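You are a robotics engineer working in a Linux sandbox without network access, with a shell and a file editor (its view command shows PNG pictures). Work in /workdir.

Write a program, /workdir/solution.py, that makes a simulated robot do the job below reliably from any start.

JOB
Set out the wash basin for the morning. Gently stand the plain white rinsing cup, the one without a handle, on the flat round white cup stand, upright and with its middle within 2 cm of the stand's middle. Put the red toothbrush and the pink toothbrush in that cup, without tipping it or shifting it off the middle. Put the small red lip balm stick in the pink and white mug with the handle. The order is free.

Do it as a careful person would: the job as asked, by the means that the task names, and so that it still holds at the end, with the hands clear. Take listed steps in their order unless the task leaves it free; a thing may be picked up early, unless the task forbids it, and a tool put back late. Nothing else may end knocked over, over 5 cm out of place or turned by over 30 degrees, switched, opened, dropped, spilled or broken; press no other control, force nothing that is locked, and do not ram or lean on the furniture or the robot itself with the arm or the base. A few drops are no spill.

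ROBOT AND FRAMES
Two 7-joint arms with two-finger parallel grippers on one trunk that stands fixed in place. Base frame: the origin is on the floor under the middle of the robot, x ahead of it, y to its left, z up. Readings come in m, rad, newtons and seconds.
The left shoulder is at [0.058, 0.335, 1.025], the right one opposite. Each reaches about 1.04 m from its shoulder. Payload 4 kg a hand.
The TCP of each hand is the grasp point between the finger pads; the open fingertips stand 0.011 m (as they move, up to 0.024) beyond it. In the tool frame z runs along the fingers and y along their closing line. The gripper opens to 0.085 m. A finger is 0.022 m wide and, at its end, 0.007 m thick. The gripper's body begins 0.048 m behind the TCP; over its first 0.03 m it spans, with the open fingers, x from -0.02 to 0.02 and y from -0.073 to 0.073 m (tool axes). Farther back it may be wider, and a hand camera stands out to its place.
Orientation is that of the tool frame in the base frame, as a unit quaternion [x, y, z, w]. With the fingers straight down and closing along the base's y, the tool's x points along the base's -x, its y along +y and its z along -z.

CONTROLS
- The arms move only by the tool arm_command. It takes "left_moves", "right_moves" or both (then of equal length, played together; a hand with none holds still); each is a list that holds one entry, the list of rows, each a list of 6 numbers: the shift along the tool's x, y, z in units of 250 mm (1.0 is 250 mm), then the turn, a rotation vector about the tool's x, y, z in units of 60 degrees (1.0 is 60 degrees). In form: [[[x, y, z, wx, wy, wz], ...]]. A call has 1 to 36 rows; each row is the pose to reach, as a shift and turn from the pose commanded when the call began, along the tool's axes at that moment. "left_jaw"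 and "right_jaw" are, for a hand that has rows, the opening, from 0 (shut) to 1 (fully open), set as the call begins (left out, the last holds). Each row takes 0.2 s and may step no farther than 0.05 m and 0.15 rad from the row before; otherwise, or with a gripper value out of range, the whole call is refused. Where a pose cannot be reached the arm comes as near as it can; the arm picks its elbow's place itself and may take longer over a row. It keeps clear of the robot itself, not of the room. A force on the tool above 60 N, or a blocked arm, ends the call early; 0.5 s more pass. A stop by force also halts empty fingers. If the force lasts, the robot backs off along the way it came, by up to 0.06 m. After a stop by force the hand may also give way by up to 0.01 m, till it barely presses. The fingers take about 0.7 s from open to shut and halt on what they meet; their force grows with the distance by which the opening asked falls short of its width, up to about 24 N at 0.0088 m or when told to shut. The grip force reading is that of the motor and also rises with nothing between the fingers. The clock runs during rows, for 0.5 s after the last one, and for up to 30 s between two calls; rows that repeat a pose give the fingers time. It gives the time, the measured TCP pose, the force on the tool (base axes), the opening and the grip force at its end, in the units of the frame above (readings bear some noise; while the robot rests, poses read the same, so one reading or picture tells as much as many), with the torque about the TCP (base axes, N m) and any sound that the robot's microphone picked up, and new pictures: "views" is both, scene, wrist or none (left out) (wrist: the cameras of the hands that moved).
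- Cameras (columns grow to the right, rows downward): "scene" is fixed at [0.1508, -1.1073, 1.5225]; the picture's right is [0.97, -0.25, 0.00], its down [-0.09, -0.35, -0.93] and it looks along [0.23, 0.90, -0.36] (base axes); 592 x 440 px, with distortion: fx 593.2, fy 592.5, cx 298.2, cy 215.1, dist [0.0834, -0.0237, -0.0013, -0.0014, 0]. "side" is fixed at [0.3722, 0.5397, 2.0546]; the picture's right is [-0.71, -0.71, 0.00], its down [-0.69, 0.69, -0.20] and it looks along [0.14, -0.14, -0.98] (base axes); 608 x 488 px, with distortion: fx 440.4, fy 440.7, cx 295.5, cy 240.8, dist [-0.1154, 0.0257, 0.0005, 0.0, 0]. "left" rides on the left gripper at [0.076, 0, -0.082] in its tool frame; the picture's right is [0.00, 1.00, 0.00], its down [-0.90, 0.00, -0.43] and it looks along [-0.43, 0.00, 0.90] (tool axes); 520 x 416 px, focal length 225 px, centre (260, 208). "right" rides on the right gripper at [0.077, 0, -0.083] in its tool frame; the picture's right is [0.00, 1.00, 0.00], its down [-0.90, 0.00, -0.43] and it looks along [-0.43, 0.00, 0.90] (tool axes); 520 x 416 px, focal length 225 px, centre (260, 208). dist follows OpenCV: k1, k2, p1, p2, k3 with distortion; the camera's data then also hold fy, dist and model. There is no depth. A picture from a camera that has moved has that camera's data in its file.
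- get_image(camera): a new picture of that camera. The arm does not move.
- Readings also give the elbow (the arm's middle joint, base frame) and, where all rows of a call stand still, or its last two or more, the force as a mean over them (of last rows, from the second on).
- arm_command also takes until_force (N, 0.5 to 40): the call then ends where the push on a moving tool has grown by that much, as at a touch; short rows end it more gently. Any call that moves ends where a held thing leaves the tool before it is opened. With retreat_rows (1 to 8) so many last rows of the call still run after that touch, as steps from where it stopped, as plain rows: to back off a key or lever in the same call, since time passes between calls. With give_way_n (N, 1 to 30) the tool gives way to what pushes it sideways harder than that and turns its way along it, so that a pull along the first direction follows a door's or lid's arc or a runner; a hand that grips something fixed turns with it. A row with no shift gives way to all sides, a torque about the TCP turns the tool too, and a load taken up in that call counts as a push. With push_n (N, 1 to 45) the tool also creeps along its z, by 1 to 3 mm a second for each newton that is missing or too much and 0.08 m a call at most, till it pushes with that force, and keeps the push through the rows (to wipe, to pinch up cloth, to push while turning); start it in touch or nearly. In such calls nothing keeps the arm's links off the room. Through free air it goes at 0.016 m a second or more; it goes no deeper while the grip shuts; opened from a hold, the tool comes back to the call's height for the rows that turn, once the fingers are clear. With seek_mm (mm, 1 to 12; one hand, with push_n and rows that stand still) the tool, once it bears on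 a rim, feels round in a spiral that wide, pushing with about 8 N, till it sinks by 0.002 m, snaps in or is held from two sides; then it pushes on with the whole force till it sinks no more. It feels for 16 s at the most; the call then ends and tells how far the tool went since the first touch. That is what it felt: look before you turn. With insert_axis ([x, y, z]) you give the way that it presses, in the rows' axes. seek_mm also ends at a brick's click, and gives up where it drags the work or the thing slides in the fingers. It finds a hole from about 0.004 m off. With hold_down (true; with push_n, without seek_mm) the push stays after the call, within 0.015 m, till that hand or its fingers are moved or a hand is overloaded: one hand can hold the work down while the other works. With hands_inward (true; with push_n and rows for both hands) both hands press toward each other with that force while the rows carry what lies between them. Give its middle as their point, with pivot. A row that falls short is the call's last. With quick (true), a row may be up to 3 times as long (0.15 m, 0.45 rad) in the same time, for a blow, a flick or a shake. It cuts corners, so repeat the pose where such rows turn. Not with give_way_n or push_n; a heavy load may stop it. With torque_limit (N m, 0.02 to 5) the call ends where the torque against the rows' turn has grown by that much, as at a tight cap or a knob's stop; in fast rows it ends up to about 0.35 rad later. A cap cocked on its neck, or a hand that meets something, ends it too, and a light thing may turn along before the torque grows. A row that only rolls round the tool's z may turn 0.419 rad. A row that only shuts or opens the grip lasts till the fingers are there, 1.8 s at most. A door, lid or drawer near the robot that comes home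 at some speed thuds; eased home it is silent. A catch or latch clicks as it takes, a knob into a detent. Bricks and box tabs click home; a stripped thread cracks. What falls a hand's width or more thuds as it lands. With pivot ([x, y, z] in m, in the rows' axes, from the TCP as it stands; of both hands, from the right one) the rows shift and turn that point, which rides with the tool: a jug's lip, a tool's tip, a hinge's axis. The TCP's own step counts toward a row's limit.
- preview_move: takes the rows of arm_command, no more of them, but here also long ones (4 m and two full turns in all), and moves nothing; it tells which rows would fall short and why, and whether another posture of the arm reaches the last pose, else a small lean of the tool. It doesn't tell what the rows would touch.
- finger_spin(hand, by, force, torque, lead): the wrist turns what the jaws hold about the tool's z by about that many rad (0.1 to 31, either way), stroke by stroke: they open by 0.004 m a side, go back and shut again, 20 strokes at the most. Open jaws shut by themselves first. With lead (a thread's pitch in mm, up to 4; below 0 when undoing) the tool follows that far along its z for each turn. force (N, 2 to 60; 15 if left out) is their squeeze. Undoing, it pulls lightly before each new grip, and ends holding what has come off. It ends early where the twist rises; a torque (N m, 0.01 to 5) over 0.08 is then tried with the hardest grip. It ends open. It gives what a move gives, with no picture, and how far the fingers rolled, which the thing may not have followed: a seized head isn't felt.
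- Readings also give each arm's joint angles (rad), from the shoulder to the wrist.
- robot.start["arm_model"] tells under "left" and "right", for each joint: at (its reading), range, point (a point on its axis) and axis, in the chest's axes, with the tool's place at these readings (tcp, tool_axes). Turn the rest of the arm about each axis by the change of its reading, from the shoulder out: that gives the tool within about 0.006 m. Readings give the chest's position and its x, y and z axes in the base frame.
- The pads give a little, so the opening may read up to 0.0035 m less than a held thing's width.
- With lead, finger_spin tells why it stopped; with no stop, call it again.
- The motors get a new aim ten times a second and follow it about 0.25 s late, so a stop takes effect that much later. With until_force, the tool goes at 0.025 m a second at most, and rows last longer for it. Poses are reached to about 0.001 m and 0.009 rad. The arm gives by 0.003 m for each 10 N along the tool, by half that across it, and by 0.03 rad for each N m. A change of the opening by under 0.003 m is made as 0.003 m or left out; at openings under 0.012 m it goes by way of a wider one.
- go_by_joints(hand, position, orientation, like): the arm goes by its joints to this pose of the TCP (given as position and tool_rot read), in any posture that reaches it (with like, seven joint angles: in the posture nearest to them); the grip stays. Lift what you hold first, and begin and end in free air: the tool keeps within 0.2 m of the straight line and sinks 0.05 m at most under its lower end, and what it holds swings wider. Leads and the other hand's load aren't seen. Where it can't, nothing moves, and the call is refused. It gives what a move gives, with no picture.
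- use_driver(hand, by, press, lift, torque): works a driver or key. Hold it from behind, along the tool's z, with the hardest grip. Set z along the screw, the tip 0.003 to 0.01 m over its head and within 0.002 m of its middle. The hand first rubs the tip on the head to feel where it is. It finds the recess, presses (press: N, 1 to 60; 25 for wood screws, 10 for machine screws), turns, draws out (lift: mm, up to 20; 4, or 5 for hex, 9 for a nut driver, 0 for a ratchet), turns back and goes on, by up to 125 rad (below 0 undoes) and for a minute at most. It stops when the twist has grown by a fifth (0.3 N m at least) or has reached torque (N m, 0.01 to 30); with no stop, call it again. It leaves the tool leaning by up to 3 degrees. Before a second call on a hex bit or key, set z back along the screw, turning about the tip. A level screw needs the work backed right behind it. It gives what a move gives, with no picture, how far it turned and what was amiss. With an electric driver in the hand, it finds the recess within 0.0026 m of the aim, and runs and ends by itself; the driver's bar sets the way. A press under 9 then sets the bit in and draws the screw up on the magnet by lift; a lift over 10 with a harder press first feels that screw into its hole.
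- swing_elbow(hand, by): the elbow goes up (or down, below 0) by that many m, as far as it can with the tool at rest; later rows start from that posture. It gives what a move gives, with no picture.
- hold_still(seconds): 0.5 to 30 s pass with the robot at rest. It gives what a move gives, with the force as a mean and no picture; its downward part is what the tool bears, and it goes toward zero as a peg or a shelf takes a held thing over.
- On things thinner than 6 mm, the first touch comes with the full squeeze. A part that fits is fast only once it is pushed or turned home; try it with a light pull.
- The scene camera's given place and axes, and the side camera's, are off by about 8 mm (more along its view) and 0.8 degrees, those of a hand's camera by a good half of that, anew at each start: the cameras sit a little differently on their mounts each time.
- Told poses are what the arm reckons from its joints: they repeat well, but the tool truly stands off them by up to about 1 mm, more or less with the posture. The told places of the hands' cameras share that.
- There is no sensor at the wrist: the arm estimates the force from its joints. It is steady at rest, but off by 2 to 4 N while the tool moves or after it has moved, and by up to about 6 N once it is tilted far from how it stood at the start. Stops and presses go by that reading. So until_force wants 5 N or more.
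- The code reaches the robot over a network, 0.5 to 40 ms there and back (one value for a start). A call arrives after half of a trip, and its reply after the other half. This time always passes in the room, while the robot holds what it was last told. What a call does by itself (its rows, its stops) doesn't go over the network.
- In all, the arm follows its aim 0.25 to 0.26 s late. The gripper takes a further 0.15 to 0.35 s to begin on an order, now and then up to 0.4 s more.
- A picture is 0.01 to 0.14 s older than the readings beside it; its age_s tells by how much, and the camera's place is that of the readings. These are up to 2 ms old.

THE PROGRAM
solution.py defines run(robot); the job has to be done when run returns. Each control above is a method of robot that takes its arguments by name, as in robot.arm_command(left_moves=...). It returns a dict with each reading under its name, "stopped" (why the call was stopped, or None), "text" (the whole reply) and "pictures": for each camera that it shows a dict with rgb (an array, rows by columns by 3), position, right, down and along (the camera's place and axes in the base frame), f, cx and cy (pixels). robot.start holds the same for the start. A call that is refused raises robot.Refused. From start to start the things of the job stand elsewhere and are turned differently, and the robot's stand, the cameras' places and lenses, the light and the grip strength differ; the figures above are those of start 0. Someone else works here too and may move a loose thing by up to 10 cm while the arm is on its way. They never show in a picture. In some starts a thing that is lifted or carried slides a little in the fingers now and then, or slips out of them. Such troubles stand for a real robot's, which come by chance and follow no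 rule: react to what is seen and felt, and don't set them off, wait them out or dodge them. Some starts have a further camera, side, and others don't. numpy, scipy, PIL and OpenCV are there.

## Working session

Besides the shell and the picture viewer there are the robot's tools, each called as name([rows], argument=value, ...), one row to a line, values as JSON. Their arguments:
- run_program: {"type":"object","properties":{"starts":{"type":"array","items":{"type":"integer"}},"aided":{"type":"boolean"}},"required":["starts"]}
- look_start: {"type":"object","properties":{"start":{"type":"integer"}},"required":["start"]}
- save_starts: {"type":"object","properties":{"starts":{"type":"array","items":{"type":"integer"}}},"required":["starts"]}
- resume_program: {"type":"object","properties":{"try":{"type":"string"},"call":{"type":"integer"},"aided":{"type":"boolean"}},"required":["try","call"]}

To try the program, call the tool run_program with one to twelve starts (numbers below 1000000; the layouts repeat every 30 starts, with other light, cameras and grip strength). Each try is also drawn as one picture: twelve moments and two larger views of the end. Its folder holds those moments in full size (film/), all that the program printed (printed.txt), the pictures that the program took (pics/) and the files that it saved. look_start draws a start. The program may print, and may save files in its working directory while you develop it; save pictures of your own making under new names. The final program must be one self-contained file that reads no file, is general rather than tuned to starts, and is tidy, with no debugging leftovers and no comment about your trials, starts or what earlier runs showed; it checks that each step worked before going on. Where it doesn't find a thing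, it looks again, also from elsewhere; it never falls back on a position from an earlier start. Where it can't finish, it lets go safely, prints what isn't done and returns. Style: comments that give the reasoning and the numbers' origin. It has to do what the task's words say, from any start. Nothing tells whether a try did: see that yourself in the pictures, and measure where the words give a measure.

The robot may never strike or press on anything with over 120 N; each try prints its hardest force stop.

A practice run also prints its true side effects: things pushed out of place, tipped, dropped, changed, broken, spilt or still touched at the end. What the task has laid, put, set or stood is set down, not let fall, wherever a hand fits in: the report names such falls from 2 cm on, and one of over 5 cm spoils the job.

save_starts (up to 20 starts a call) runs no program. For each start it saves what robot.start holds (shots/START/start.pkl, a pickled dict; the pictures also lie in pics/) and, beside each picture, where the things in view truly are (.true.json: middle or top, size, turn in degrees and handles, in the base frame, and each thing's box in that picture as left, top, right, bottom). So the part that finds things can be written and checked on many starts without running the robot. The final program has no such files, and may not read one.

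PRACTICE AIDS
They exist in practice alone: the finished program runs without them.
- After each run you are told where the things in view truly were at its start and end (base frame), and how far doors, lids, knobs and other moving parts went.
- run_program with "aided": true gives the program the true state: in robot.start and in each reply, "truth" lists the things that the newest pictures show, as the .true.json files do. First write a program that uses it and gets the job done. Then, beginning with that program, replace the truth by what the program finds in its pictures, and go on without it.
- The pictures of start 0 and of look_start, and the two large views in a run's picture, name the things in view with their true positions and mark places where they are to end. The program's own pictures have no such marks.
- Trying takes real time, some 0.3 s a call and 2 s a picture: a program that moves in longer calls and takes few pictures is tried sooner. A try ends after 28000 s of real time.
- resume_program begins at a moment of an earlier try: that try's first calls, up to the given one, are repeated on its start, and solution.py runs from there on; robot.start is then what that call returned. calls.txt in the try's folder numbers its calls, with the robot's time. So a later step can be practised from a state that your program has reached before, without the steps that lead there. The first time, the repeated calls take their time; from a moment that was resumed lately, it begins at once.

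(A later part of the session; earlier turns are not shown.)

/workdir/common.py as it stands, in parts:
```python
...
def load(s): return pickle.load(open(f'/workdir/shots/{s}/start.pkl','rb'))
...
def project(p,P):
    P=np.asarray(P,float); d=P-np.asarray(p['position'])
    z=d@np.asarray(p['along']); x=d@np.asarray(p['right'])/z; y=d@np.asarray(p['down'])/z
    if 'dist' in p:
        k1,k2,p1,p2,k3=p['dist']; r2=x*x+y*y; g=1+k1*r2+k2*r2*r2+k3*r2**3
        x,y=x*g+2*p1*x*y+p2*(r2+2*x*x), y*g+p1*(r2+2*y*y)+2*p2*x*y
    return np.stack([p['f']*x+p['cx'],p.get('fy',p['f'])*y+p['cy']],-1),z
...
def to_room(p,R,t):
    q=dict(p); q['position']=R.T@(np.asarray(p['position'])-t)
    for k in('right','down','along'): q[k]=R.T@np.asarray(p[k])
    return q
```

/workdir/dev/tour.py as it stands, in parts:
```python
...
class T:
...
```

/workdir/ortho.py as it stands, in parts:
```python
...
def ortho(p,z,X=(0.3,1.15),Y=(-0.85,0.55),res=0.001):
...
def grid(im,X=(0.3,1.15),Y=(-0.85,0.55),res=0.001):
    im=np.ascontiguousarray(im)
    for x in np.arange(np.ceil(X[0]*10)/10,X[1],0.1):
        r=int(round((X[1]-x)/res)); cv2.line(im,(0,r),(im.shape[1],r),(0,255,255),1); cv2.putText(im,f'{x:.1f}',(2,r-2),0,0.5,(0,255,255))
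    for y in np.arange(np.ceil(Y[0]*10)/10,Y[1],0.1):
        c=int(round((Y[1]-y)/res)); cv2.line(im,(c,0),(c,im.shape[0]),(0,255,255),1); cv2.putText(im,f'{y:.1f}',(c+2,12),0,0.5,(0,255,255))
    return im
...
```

View /workdir/v/a.png

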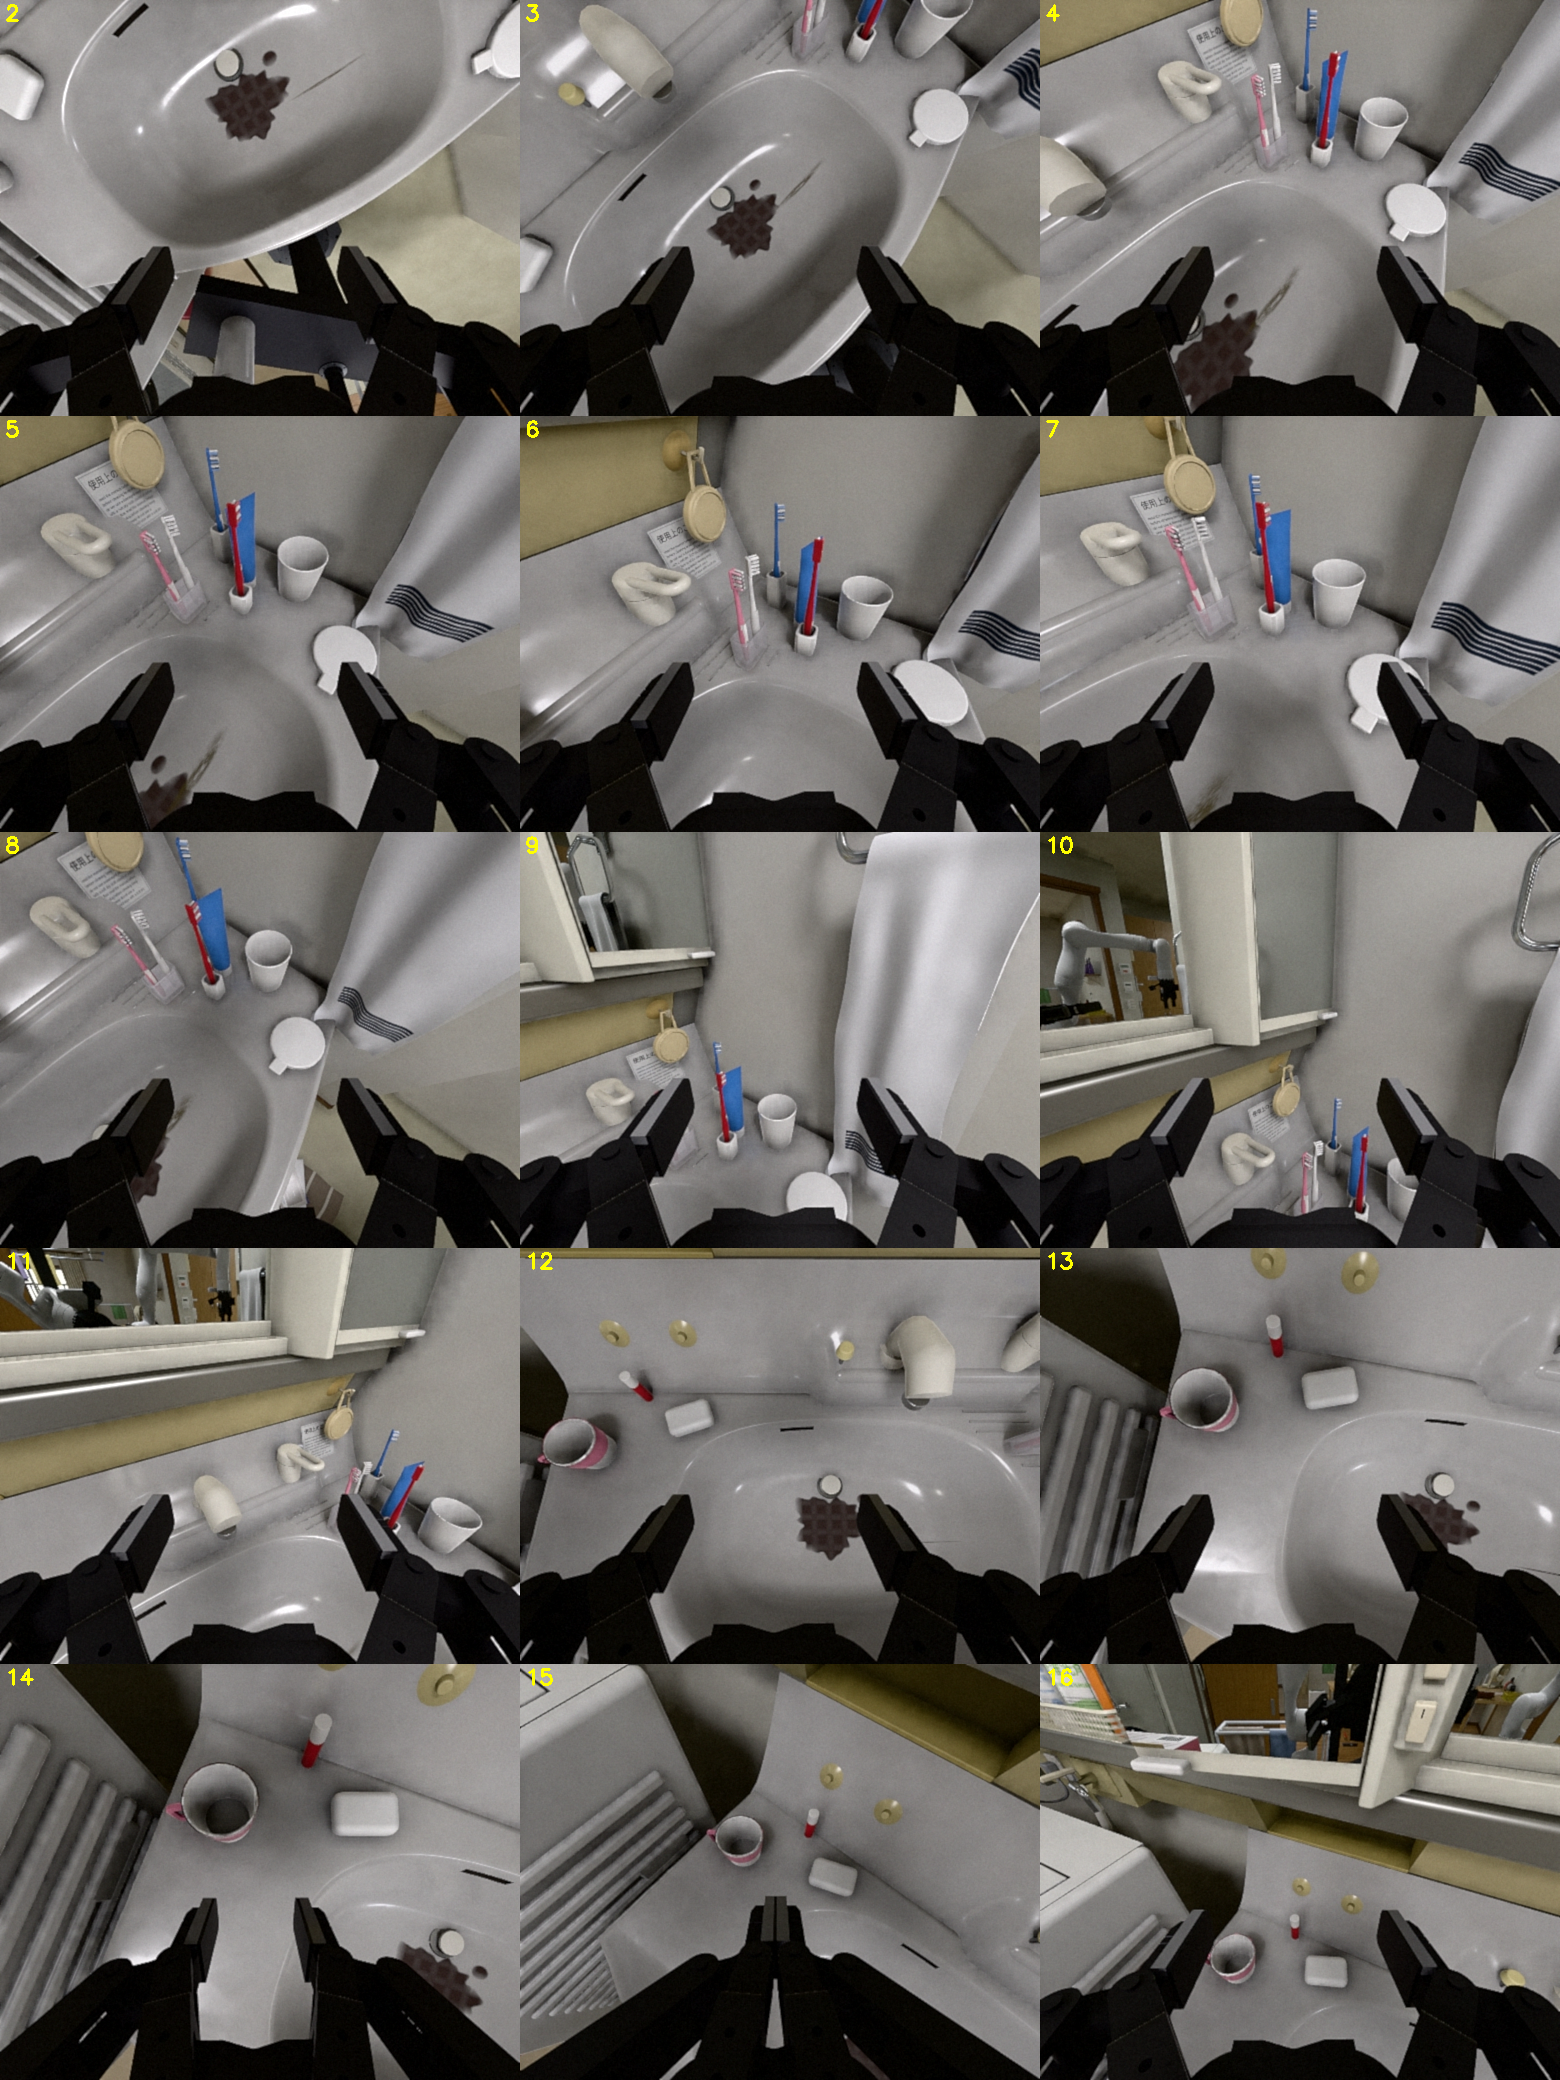

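```bash
cd /workdir; cat > ba.py <<'E'
from common import *
from scipy.spatial.transform import Rotation as Rot
from scipy.optimize import least_squares
import itertools,sys
np.set_printoptions(precision=4,suppress=True,linewidth=200)
def views(run,hand='left'):
    R,t,log=pickle.load(open(run+'/log.pkl','rb'))
    return [to_room(l['pictures'][hand],R,t) if hand in l['pictures'] else None for l in log],log
def adj(p,m):
    "m: shift (camera axes) and rotation vector (camera axes)"
    C=np.stack([p['right'],p['down'],p['along']],1); C=Rot.from_matrix(C).as_matrix(); q=dict(p); q['position']=p['position']+C@m[:3]
    C=C@Rot.from_rotvec(m[3:6]).as_matrix(); q['right'],q['down'],q['along']=C.T
    if len(m)>6: q['f']=p['f']*(1+m[6])
    return q
def rays(p,uv):
    d=(uv[:,:1]-p['cx'])/p['f']*p['right']+(uv[:,1:]-p['cy'])/p['f']*p['down']+p['along']; return d/np.linalg.norm(d,axis=1,keepdims=True)
def tri2(p,q,a,b):
    d,e=rays(p,a),rays(q,b); w=q['position']-p['position']; de=(d*e).sum(1); den=1-de**2+1e-12
    s=(d@w-de*(e@w))/den; u=(de*(d@w)-e@w)/den
    n=np.cross(d,e); n/=np.linalg.norm(n,axis=1,keepdims=True)+1e-12
    return p['position']+s[:,None]*d,(n@w)/np.sqrt(s*s+u*u+1e-9)*225,s,u
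def calibrate(V,n=6,verbose=True):
    sift=cv2.SIFT_create(contrastThreshold=0.01); F=[]
    V=[v for v in V if v]
    for p in V:
        g=cv2.cvtColor(p['rgb'],cv2.COLOR_RGB2GRAY); mask=np.full(g.shape,255,'u1'); mask[240:]=cv2.erode(((g>35)*255).astype('u1'),np.ones((15,15)))[240:]
        k,d=sift.detectAndCompute(g,mask); F.append((np.array([x.pt for x in k])-0.25,d))
    M=[]
    for i,j in itertools.combinations(range(len(V)),2):
        if np.linalg.norm(V[i]['position']-V[j]['position'])<0.02: continue
        m=[a for a,b in cv2.BFMatcher().knnMatch(F[i][1],F[j][1],k=2) if a.distance<0.75*b.distance]
        if not m: continue
        a=F[i][0][[x.queryIdx for x in m]]; b=F[j][0][[x.trainIdx for x in m]]
        P,e,s,u=tri2(V[i],V[j],a,b); ok=(abs(e)<5)&(s>0.12)&(u>0.12)&(s<1.5)
        if ok.any(): M.append((i,j,a[ok],b[ok]))
    def res(m):
        W=[adj(p,m) for p in V]; return np.concatenate([tri2(W[i],W[j],a,b)[1] for i,j,a,b in M])
    m=np.zeros(n)
    for sc in(2,.7,.3): r=least_squares(res,m,loss='cauchy',f_scale=sc,x_scale=0.005); m=r.x
    if verbose: print('matches',len(r.fun),'median before',np.median(abs(res(m*0))),'after',np.median(abs(r.fun)),'mount',m,'sd',0.3*np.sqrt(np.diag(np.linalg.inv(r.jac.T@r.jac))))
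    return m
if __name__=='__main__':
    V,log=views(sys.argv[1]); calibrate(V); calibrate(V,7); calibrate(V[:9]); calibrate(V[9:])
E
python3 ba.py runs/003_start1
```

```text
matches 1509 median before 0.7089560551362454 after 0.3207377119500199 mount [0.0012 0.0035 0.0021 0.0026 0.0119 0.0015] sd [0.0003 0.0003 0.0002 0.0005 0.0005 0.0003]
matches 1509 median before 0.7089560551362454 after 0.32187296228375634 mount [0.0012 0.0035 0.0011 0.0027 0.0118 0.0016 0.0026] sd [0.0003 0.0003 0.0007 0.0005 0.0005 0.0003 0.0017]
matches 977 median before 0.6041927869797398 after 0.2647292179796891 mount [0.0012 0.0031 0.002  0.0027 0.0122 0.0019] sd [0.0004 0.0004 0.0003 0.0008 0.0006 0.0006]
matches 222 median before 0.6258726532372734 after 0.4459047309211585 mount [0.0013 0.0026 0.0013 0.0007 0.0103 0.0014] sd [0.0011 0.0012 0.0008 0.0027 0.0019 0.0009]
```

```bash
cd /workdir; python3 - <<'E'
from ba import *
V,log=views('runs/003_start1')
ims=np.array([V[i]['rgb'] for i in (0,1,2,3,4,5,6,7,8,9,10,11,12,13,16)]).astype('f4')
m=ims.mean(0)
g=(255*(m/255)**0.55).astype('u1')
cv2.imwrite('v/a.png',cv2.resize(g[230:,:,::-1],None,fx=3.5,fy=3.5,interpolation=cv2.INTER_CUBIC))
L=[]
for s in (0,2,3,5,7,9):
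    g=load(s)['pictures']['left']['rgb']; L.append((255*(g[230:]/255)**0.55).astype('u1'))
cv2.imwrite('v/b.png',cv2.resize(np.vstack([np.hstack(L[i:i+2]) for i in (0,2,4)])[...,::-1],None,fx=1.7,fy=1.7))
E
```

```text
(no output)
```

View /workdir/v/a.png

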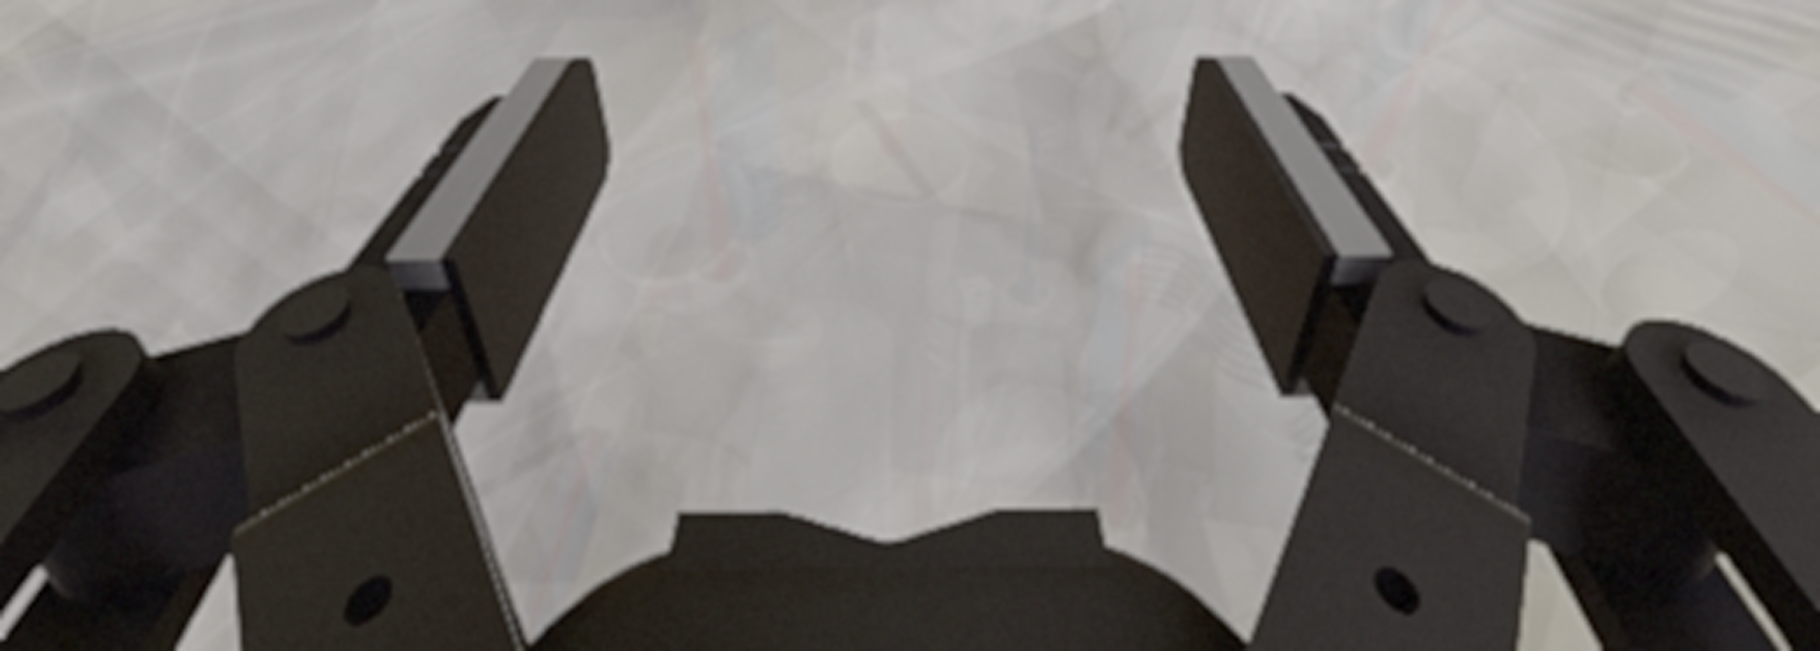

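View /workdir/v/b.png

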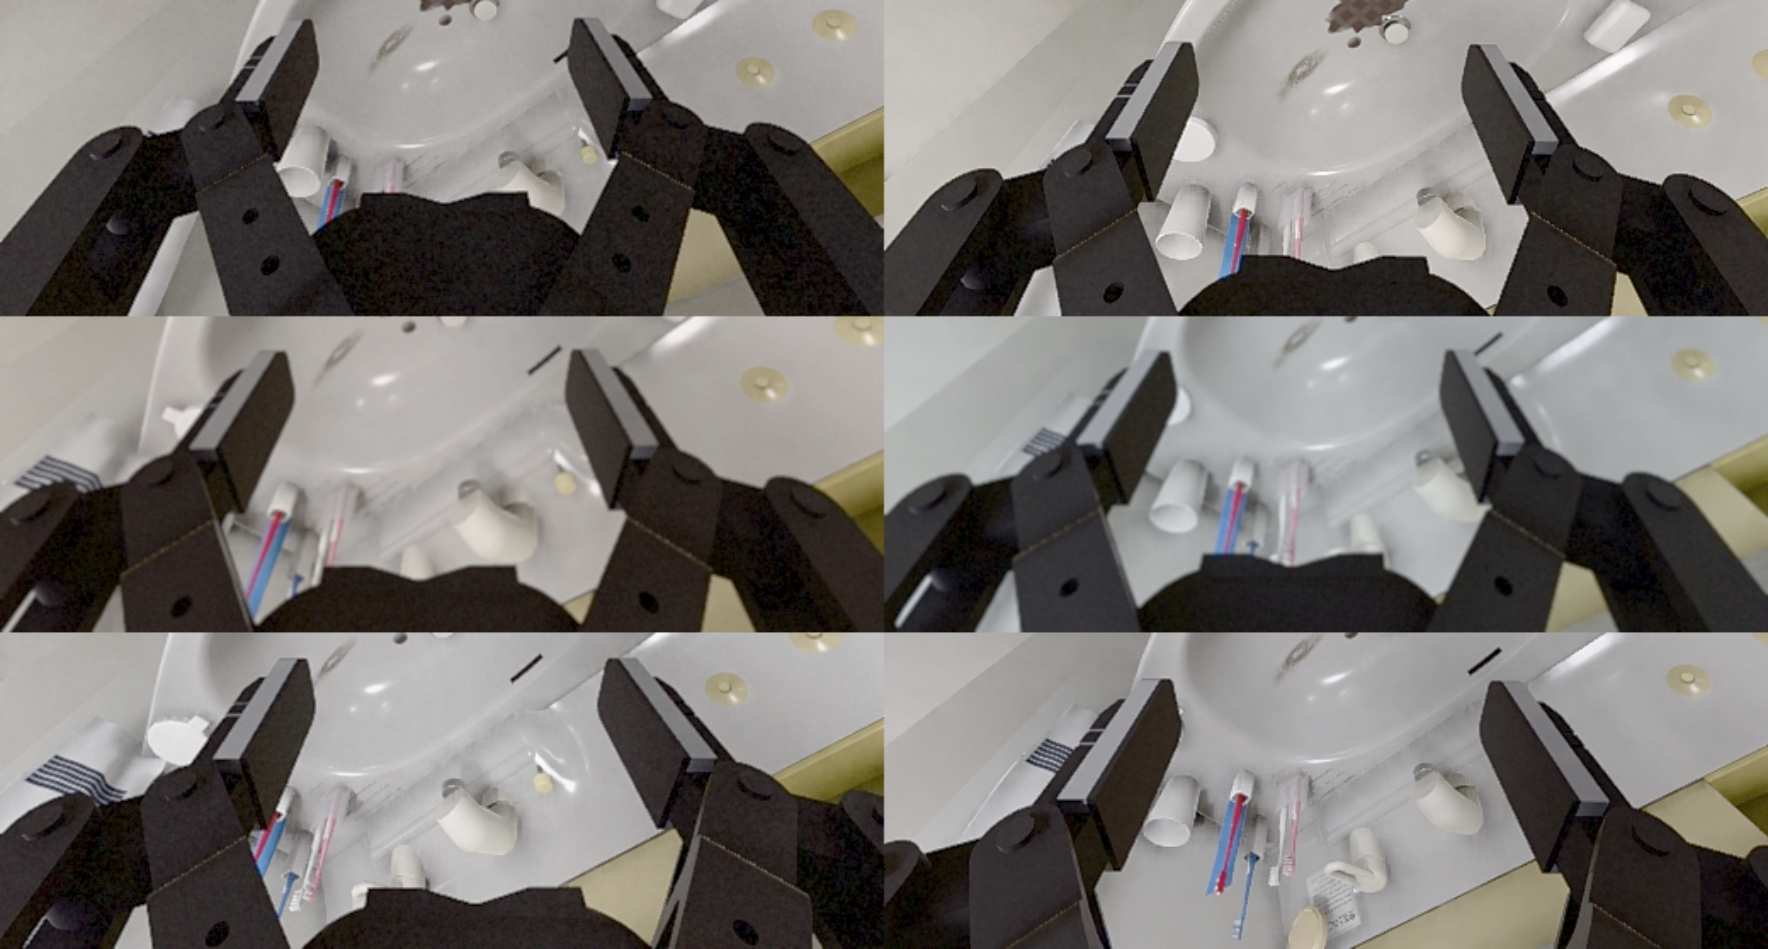

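```bash
cd /workdir; cat > m1.py <<'E'
from ba import *
V,log=views('runs/003_start1')
m=np.array([0.0012,0.0035,0.0021,0.0026,0.0119,0.0015])
W=[adj(v,m) for v in V]
R,t,_=pickle.load(open('runs/003_start1/log.pkl','rb'))
if __name__=='__main__':
    L=[]
    for v,l in zip(V,log):
        Rt=R.T@Rot.from_quat(l['left_tool_rot']).as_matrix(); pt=R.T@(l['left_position']-t)
        L.append(np.r_[Rt.T@(v['position']-pt),Rt.T@v['along'],Rt.T@v['right']])
    print(np.array(L)); M=np.median(L,0)
    al=np.array([-0.4305,0,0.9026]); nom=dict(position=np.array([0.077,0,-0.0832]),along=al,right=np.array([0,1.,0]),down=np.cross(al,[0,1.,0]),f=225.1,cx=260,cy=208)
    c=adj(nom,m); print(c)
    def un(u,v,ax,val):
        d=rays(c,np.array([[(u+.5)/3.5-.5,(v+.5)/3.5-.5+230]]))[0]; return c['position']+d*(val-c['position'][ax])/d[ax]
    for n,u,v,u2,v2 in[('tip top',590,58,1199,58),('tip bot',610,165,1180,163),('back bot',500,400,1285,395),('back top',445,260,1335,257),('plate',680,513,1098,510),('tip out',535,58,1250,57)]:
        a=rays(c,np.array([[(u+.5)/3.5-.5,(v+.5)/3.5-.5+230]]))[0]; b=rays(c,np.array([[(u2+.5)/3.5-.5,(v2+.5)/3.5-.5+230]]))[0]
        print(n,un(u,v,1,-0.0427),un(u2,v2,1,0.0427),'| z=-.048',un(u,v,2,-0.048),un(u2,v2,2,-0.048))
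E
python3 m1.py
```

```text
[[ 0.0773 -0.0003 -0.0836 -0.4291  0.0009  0.9033  0.0001  1.     -0.0009]
 [ 0.0765 -0.0006 -0.0838 -0.4302  0.0004  0.9027  0.0004  1.     -0.0003]
 [ 0.0764 -0.0001 -0.0835 -0.4319 -0.0014  0.9019  0.0014  1.      0.0021]
 [ 0.0768  0.0001 -0.0837 -0.4307 -0.0009  0.9025 -0.0003  1.      0.0008]
 [ 0.0771  0.0005 -0.0837 -0.4317 -0.0019  0.902  -0.002   1.      0.0012]
 [ 0.0773  0.0004 -0.0836 -0.432  -0.0011  0.9019 -0.      1.      0.0011]
 [ 0.0771  0.0001 -0.0833 -0.4311 -0.0008  0.9023 -0.0003  1.0001  0.0008]
 [ 0.0777  0.0004 -0.0833 -0.4313 -0.0011  0.9023 -0.0008  0.9999  0.0009]
 [ 0.0773  0.0001 -0.0835 -0.4313 -0.      0.9021  0.0004  1.      0.0002]
 [ 0.0773  0.0001 -0.0831 -0.4311 -0.0002  0.9023  0.0003  1.      0.0004]
 [ 0.0773  0.0004 -0.0831 -0.4313 -0.0016  0.9023 -0.0015  1.      0.0011]
 [ 0.0772  0.     -0.0833 -0.4303 -0.0006  0.9027 -0.0013  0.9999  0.    ]
 [ 0.0768 -0.0001 -0.0837 -0.4296 -0.0013  0.903   0.      1.0001  0.0014]
 [ 0.0769  0.0002 -0.0842 -0.4298 -0.002   0.9029 -0.0002  0.9999  0.0021]
 [ 0.0769 -0.     -0.0835 -0.4308 -0.0008  0.9025 -0.      1.      0.001 ]
 [ 0.077  -0.0001 -0.0834 -0.4298 -0.0031  0.9028 -0.0014  1.0001  0.0028]
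 [ 0.0774 -0.     -0.0833 -0.4305 -0.0014  0.9026 -0.0008  1.      0.0012]]
{'position': array([ 0.0729,  0.0012, -0.0828]), 'along': array([-0.4281,  0.0119,  0.9036]), 'right': array([ 0.0038,  0.9999, -0.0114]), 'down': array([-0.9037, -0.0015, -0.4281]), 'f': 225.1, 'cx': 260, 'cy': 208}
tip top [ 0.0083 -0.0427  0.0098] [0.009  0.0427 0.0082] | z=-.048 [ 0.0486 -0.0153 -0.048 ] [ 0.0485  0.0171 -0.048 ]
tip bot [-0.0106 -0.0427  0.0092] [-0.0095  0.0427  0.0078] | z=-.048 [ 0.0413 -0.0154 -0.048 ] [ 0.0413  0.0171 -0.048 ]
back bot [-0.0109 -0.0427 -0.0269] [-0.0097  0.0427 -0.0279] | z=-.048 [ 0.0208 -0.0261 -0.048 ] [ 0.0206  0.0275 -0.048 ]
back top [ 0.0113 -0.0427 -0.0278] [ 0.0119  0.0427 -0.0286] | z=-.048 [ 0.0339 -0.0266 -0.048 ] [ 0.0337  0.0279 -0.048 ]
plate [-0.0986 -0.0427  0.0083] [-0.1111  0.0427  0.0148] | z=-.048 [ 0.0074 -0.0156 -0.048 ] [ 0.0073  0.016  -0.048 ]
tip out [ 0.018  -0.0427 -0.004 ] [ 0.0185  0.0427 -0.0051] | z=-.048 [ 0.0487 -0.0182 -0.048 ] [ 0.0486  0.0198 -0.048 ]
```

```bash
cd /workdir; cat > m2.py <<'E'
from m1 import *
def tri(obs):
    A=np.zeros((3,3));b=np.zeros(3);L=[]
    for i,u,v in obs:
        p=W[i]; d=rays(p,np.array([[u%520,v%416]],float))[0]; M=np.eye(3)-np.outer(d,d); A+=M; b+=M@p['position']; L.append((M,p['position']))
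    x=np.linalg.solve(A,b); return x.round(3),round(max(np.linalg.norm(M@(x-o)) for M,o in L),4)
if __name__=='__main__':
  for n,o in dict(
 cab=[(9,590,980),(10,1258,1044),(11,332,1357)],handle=[(9,714,955),(10,1337,1014),(11,424,1333)],
 spout=[(3,665,92),(4,1098,210),(11,228,1532),(12,915,1404)],lever=[(4,1220,88),(5,110,546),(6,690,582),(8,85,922),(11,324,1463)],
 sponge=[(5,135,455),(6,705,515),(7,1190,485),(9,672,1045),(10,1286,1099)],
 stripes=[(4,1466,143),(5,397,586),(6,966,612),(7,1445,603),(8,345,988)],stripesR=[(4,1557,180),(5,492,630),(8,413,1036)],
 towelc=[(3,963,96),(4,1427,185),(5,355,625),(6,927,658),(7,1398,652),(8,318,1016)],
 tube=[(4,1346,51),(5,255,492),(7,1291,510),(8,222,888),(9,742,1066)],blue=[(4,1312,9),(5,212,449),(6,779,504),(7,1254,474)],
 red=[(4,1335,51),(5,234,501),(6,820,536),(7,1262,502),(8,193,903)],pink=[(4,1257,76),(5,145,533),(6,735,569),(7,1173,527),(8,117,927)],
 white=[(4,1275,63),(5,168,515),(6,752,555),(7,1200,518)],
 hookL=[(12,614,1333),(13,1268,1262),(15,831,1776),(16,1301,1886)],hookR=[(12,682,1333),(13,1359,1272),(15,888,1811),(16,1351,1904),(14,444,1680)],
 slotL=[(12,780,1430),(13,1425,1420),(14,463,1870),(15,903,1944),(3,620,199),(2,116,35)],slotR=[(12,813,1428),(13,1467,1423),(14,510,1880),(15,936,1967),(3,645,175),(2,146,5)],
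 plug=[(2,228,63),(3,721,197),(12,830,1485),(13,1441,1483),(14,451,1942)],dot=[(2,269,58),(3,755,185),(4,1231,300),(5,158,763),(13,1473,1506),(14,481,1972)],
 knob=[(3,570,95),(12,846,1350),(16,1513,1978)],
 corner=[(12,568,1393),(13,1183,1328),(14,200,1719)],
 rib=[(14,18,1727),(15,654,1773)], washtop=[(15,657,1722),(16,1152,1877)],
 ring=[(9,855,862),(10,1535,945)]).items(): print(n,tri(o))
E
python3 m2.py; python3 - <<'E'
from m1 import *
from ortho import ortho,grid
L=[]
for i in (1,2,3,4,5,8,12,13,14,15):
    p=W[i]; im,ok=ortho(p,0.79,X=(0.38,1.0),Y=(-0.75,0.45),res=0.00075); im=im.astype('f4'); 
    q=dict(p); g=p['rgb'].copy(); bad=np.zeros(g.shape,'u1'); bad[235:]=cv2.dilate(((g[235:].max(2)<45)*255).astype('u1'),np.ones((25,25)))[...,None]; q['rgb']=bad
    b,_=ortho(q,0.79,X=(0.38,1.0),Y=(-0.75,0.45),res=0.00075)
    im[~ok|(b[...,0]>0)]=np.nan; L.append(im)
m=np.nan_to_num(np.nanmean(L,0)); m=np.clip((m-40)*1.5,0,255)
cv2.imwrite('v/a.png',grid(m[...,::-1].astype('u1'),X=(0.38,1.0),Y=(-0.75,0.45),res=0.00075))
E
```

```text
cab (array([ 0.895, -0.443,  1.113]), np.float64(0.0005))
handle (array([ 0.883, -0.653,  1.134]), np.float64(0.002))
spout (array([ 0.847, -0.234,  0.891]), np.float64(0.0015))
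lever (array([ 0.865, -0.437,  0.931]), np.float64(0.0079))
sponge (array([ 0.951, -0.562,  0.948]), np.float64(0.0032))
stripes (array([ 0.564, -0.622,  0.875]), np.float64(0.006))
stripesR (array([ 0.46 , -0.603,  0.892]), np.float64(0.0066))
towelc (array([ 0.574, -0.599,  0.792]), np.float64(0.0085))
tube (array([ 0.773, -0.597,  0.94 ]), np.float64(0.0017))
blue (array([ 0.841, -0.6  ,  0.971]), np.float64(0.001))
red (array([ 0.751, -0.529,  0.971]), np.float64(0.0015))
pink (array([ 0.811, -0.457,  0.952]), np.float64(0.0014))
white (array([ 0.814, -0.49 ,  0.952]), np.float64(0.0007))
hookL (array([0.974, 0.198, 0.873]), np.float64(0.0035))
hookR (array([0.974, 0.094, 0.875]), np.float64(0.001))
slotL (array([ 0.857, -0.056,  0.771]), np.float64(0.0014))
slotR (array([ 0.861, -0.116,  0.772]), np.float64(0.0037))
plug (array([ 0.771, -0.171,  0.649]), np.float64(0.0028))
dot (array([ 0.739, -0.246,  0.641]), np.float64(0.0017))
knob (array([ 0.933, -0.148,  0.887]), np.float64(0.0013))
corner (array([0.919, 0.326, 0.794]), np.float64(0.0029))
rib (array([0.784, 0.362, 0.924]), np.float64(0.0007))
washtop (array([0.842, 0.421, 0.932]), np.float64(0.0017))
ring (array([ 0.605, -0.623,  1.244]), np.float64(0.0024))<stdin>:9: RuntimeWarning: Mean of empty slice
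```

View /workdir/v/a.png

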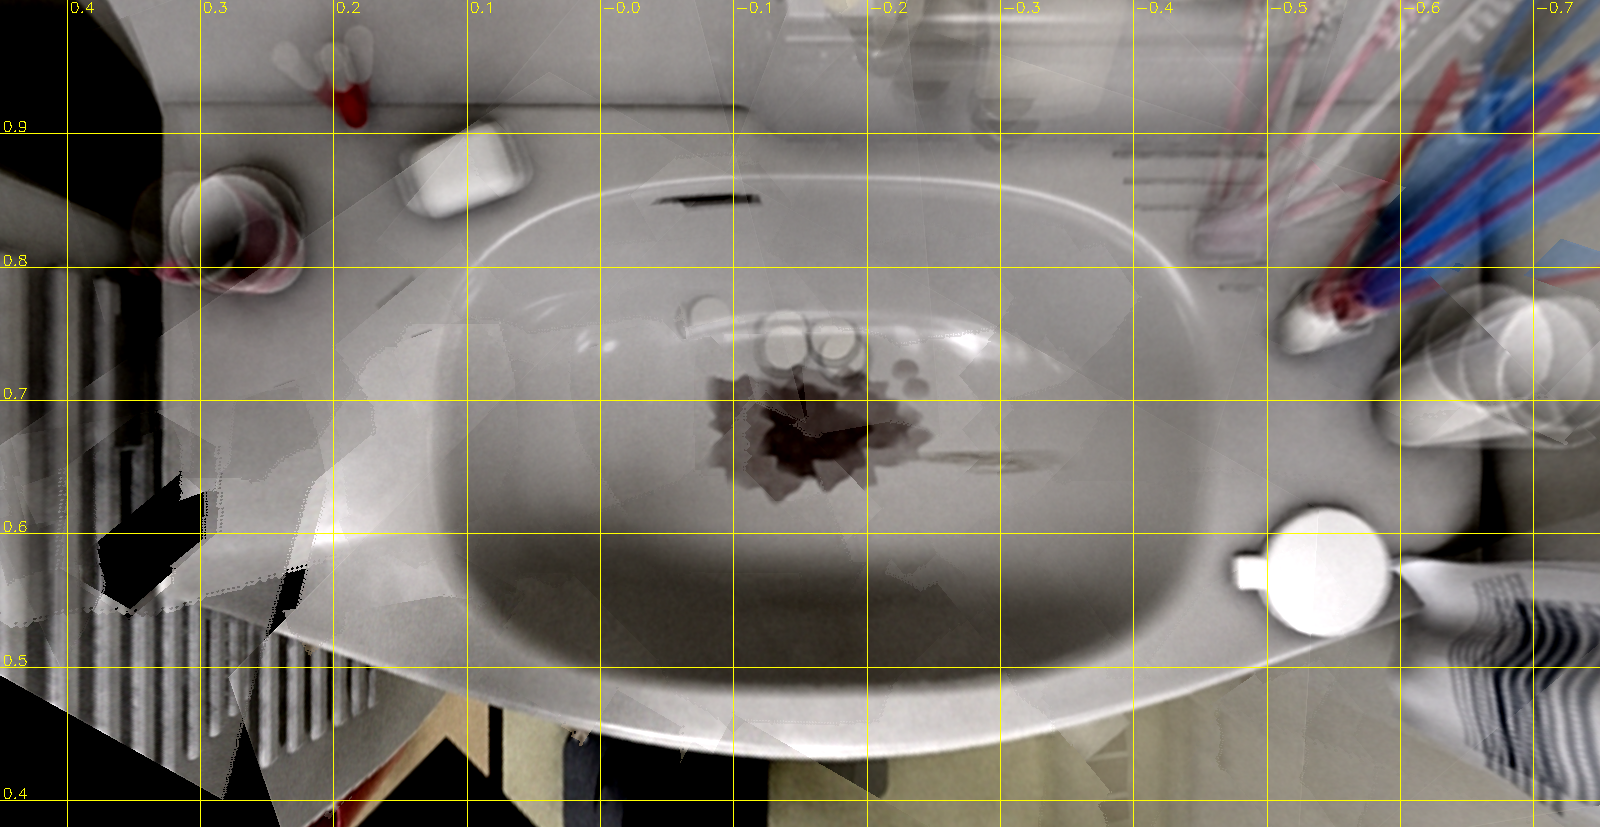

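```bash
cd /workdir; cat > ov.py <<'E'
from m1 import *
def circle(c,r,n=48): a=np.linspace(0,2*np.pi,n); return np.array(c)+np.c_[r*np.cos(a),r*np.sin(a),0*a]
def boxl(lo,hi):
    L=[]
    for ax in range(3):
        o=[i for i in range(3) if i!=ax]
        for a in(lo,hi):
            for b in(lo,hi):
                P=np.zeros((20,3)); P[:,ax]=np.linspace(lo[ax],hi[ax],20); P[:,o[0]]=a[o[0]]; P[:,o[1]]=b[o[1]]; L.append(P)
    return L
def draw(p,curves,k=1,crop=None,col=(0,255,0)):
    im=cv2.resize(p['rgb'][...,::-1],None,fx=k,fy=k,interpolation=cv2.INTER_CUBIC)
    for P in curves:
        uv,z=project(p,P); uv=(uv+.5)*k-.5
        for i in range(len(P)-1):
            if z[i]>0.02 and z[i+1]>0.02 and abs(uv[i:i+2]).max()<1e4: cv2.line(im,tuple(np.round(uv[i]*16).astype(int)),tuple(np.round(uv[i+1]*16).astype(int)),col,1,cv2.LINE_AA,4)
    if crop is not None:
        c,w,h=crop; uv=project(p,np.array(c))[0]*k; im=cv2.getRectSubPix(im,(w,h),tuple(np.round(uv)))
    return im
if __name__=='__main__':
    C=[circle((0.6947,-0.605,0.875),0.036),circle((0.6947,-0.605,0.79),0.028),circle((0.573,-0.5385,0.802),0.047),circle((0.8115,0.257-0.003,0.85),0.035)[:0]]
    yaw=np.radians(159-45); mc=np.array([0.805,0.26,0])-0.0125*np.array([np.cos(yaw),np.sin(yaw),0])
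    C+=[circle(mc+[0,0,.85],0.035),circle(mc+[0,0,.79],0.025),circle((0.913,0.183,0.858),0.0085),circle((0.913,0.183,0.79),0.0085),circle((0.913,0.183,0.83),0.0085)]
    r1=[draw(W[i],C,6,((0.6947,-0.605,0.84),520,520)) for i in(5,6,7)]
    r2=[draw(W[4],C,6,((0.573,-0.5385,0.802),520,520)),draw(W[14],C,6,(mc+[0,0,.835],520,520)),draw(W[14],C,6,((0.913,0.183,0.83),520,520))]
    cv2.imwrite('v/a.png',np.vstack([np.hstack(r1),np.hstack(r2)]))
    C=boxl((0.44,-0.675,0.75),(0.59,-0.598,1.26))+boxl((0.33,-0.675,0.79),(0.92,-0.675,1.5))+boxl((0.3,0.355,0.5),(0.92,1.0,1.0))+boxl((0.89,-0.66,1.11),(1.05,0.33,1.8))
    cv2.imwrite('v/b.png',np.vstack([np.hstack([draw(W[i],C) for i in r]) for r in((4,6,8),(9,10,11),(13,15,16))]))
E
python3 ov.py
```

```text
(no output)
```

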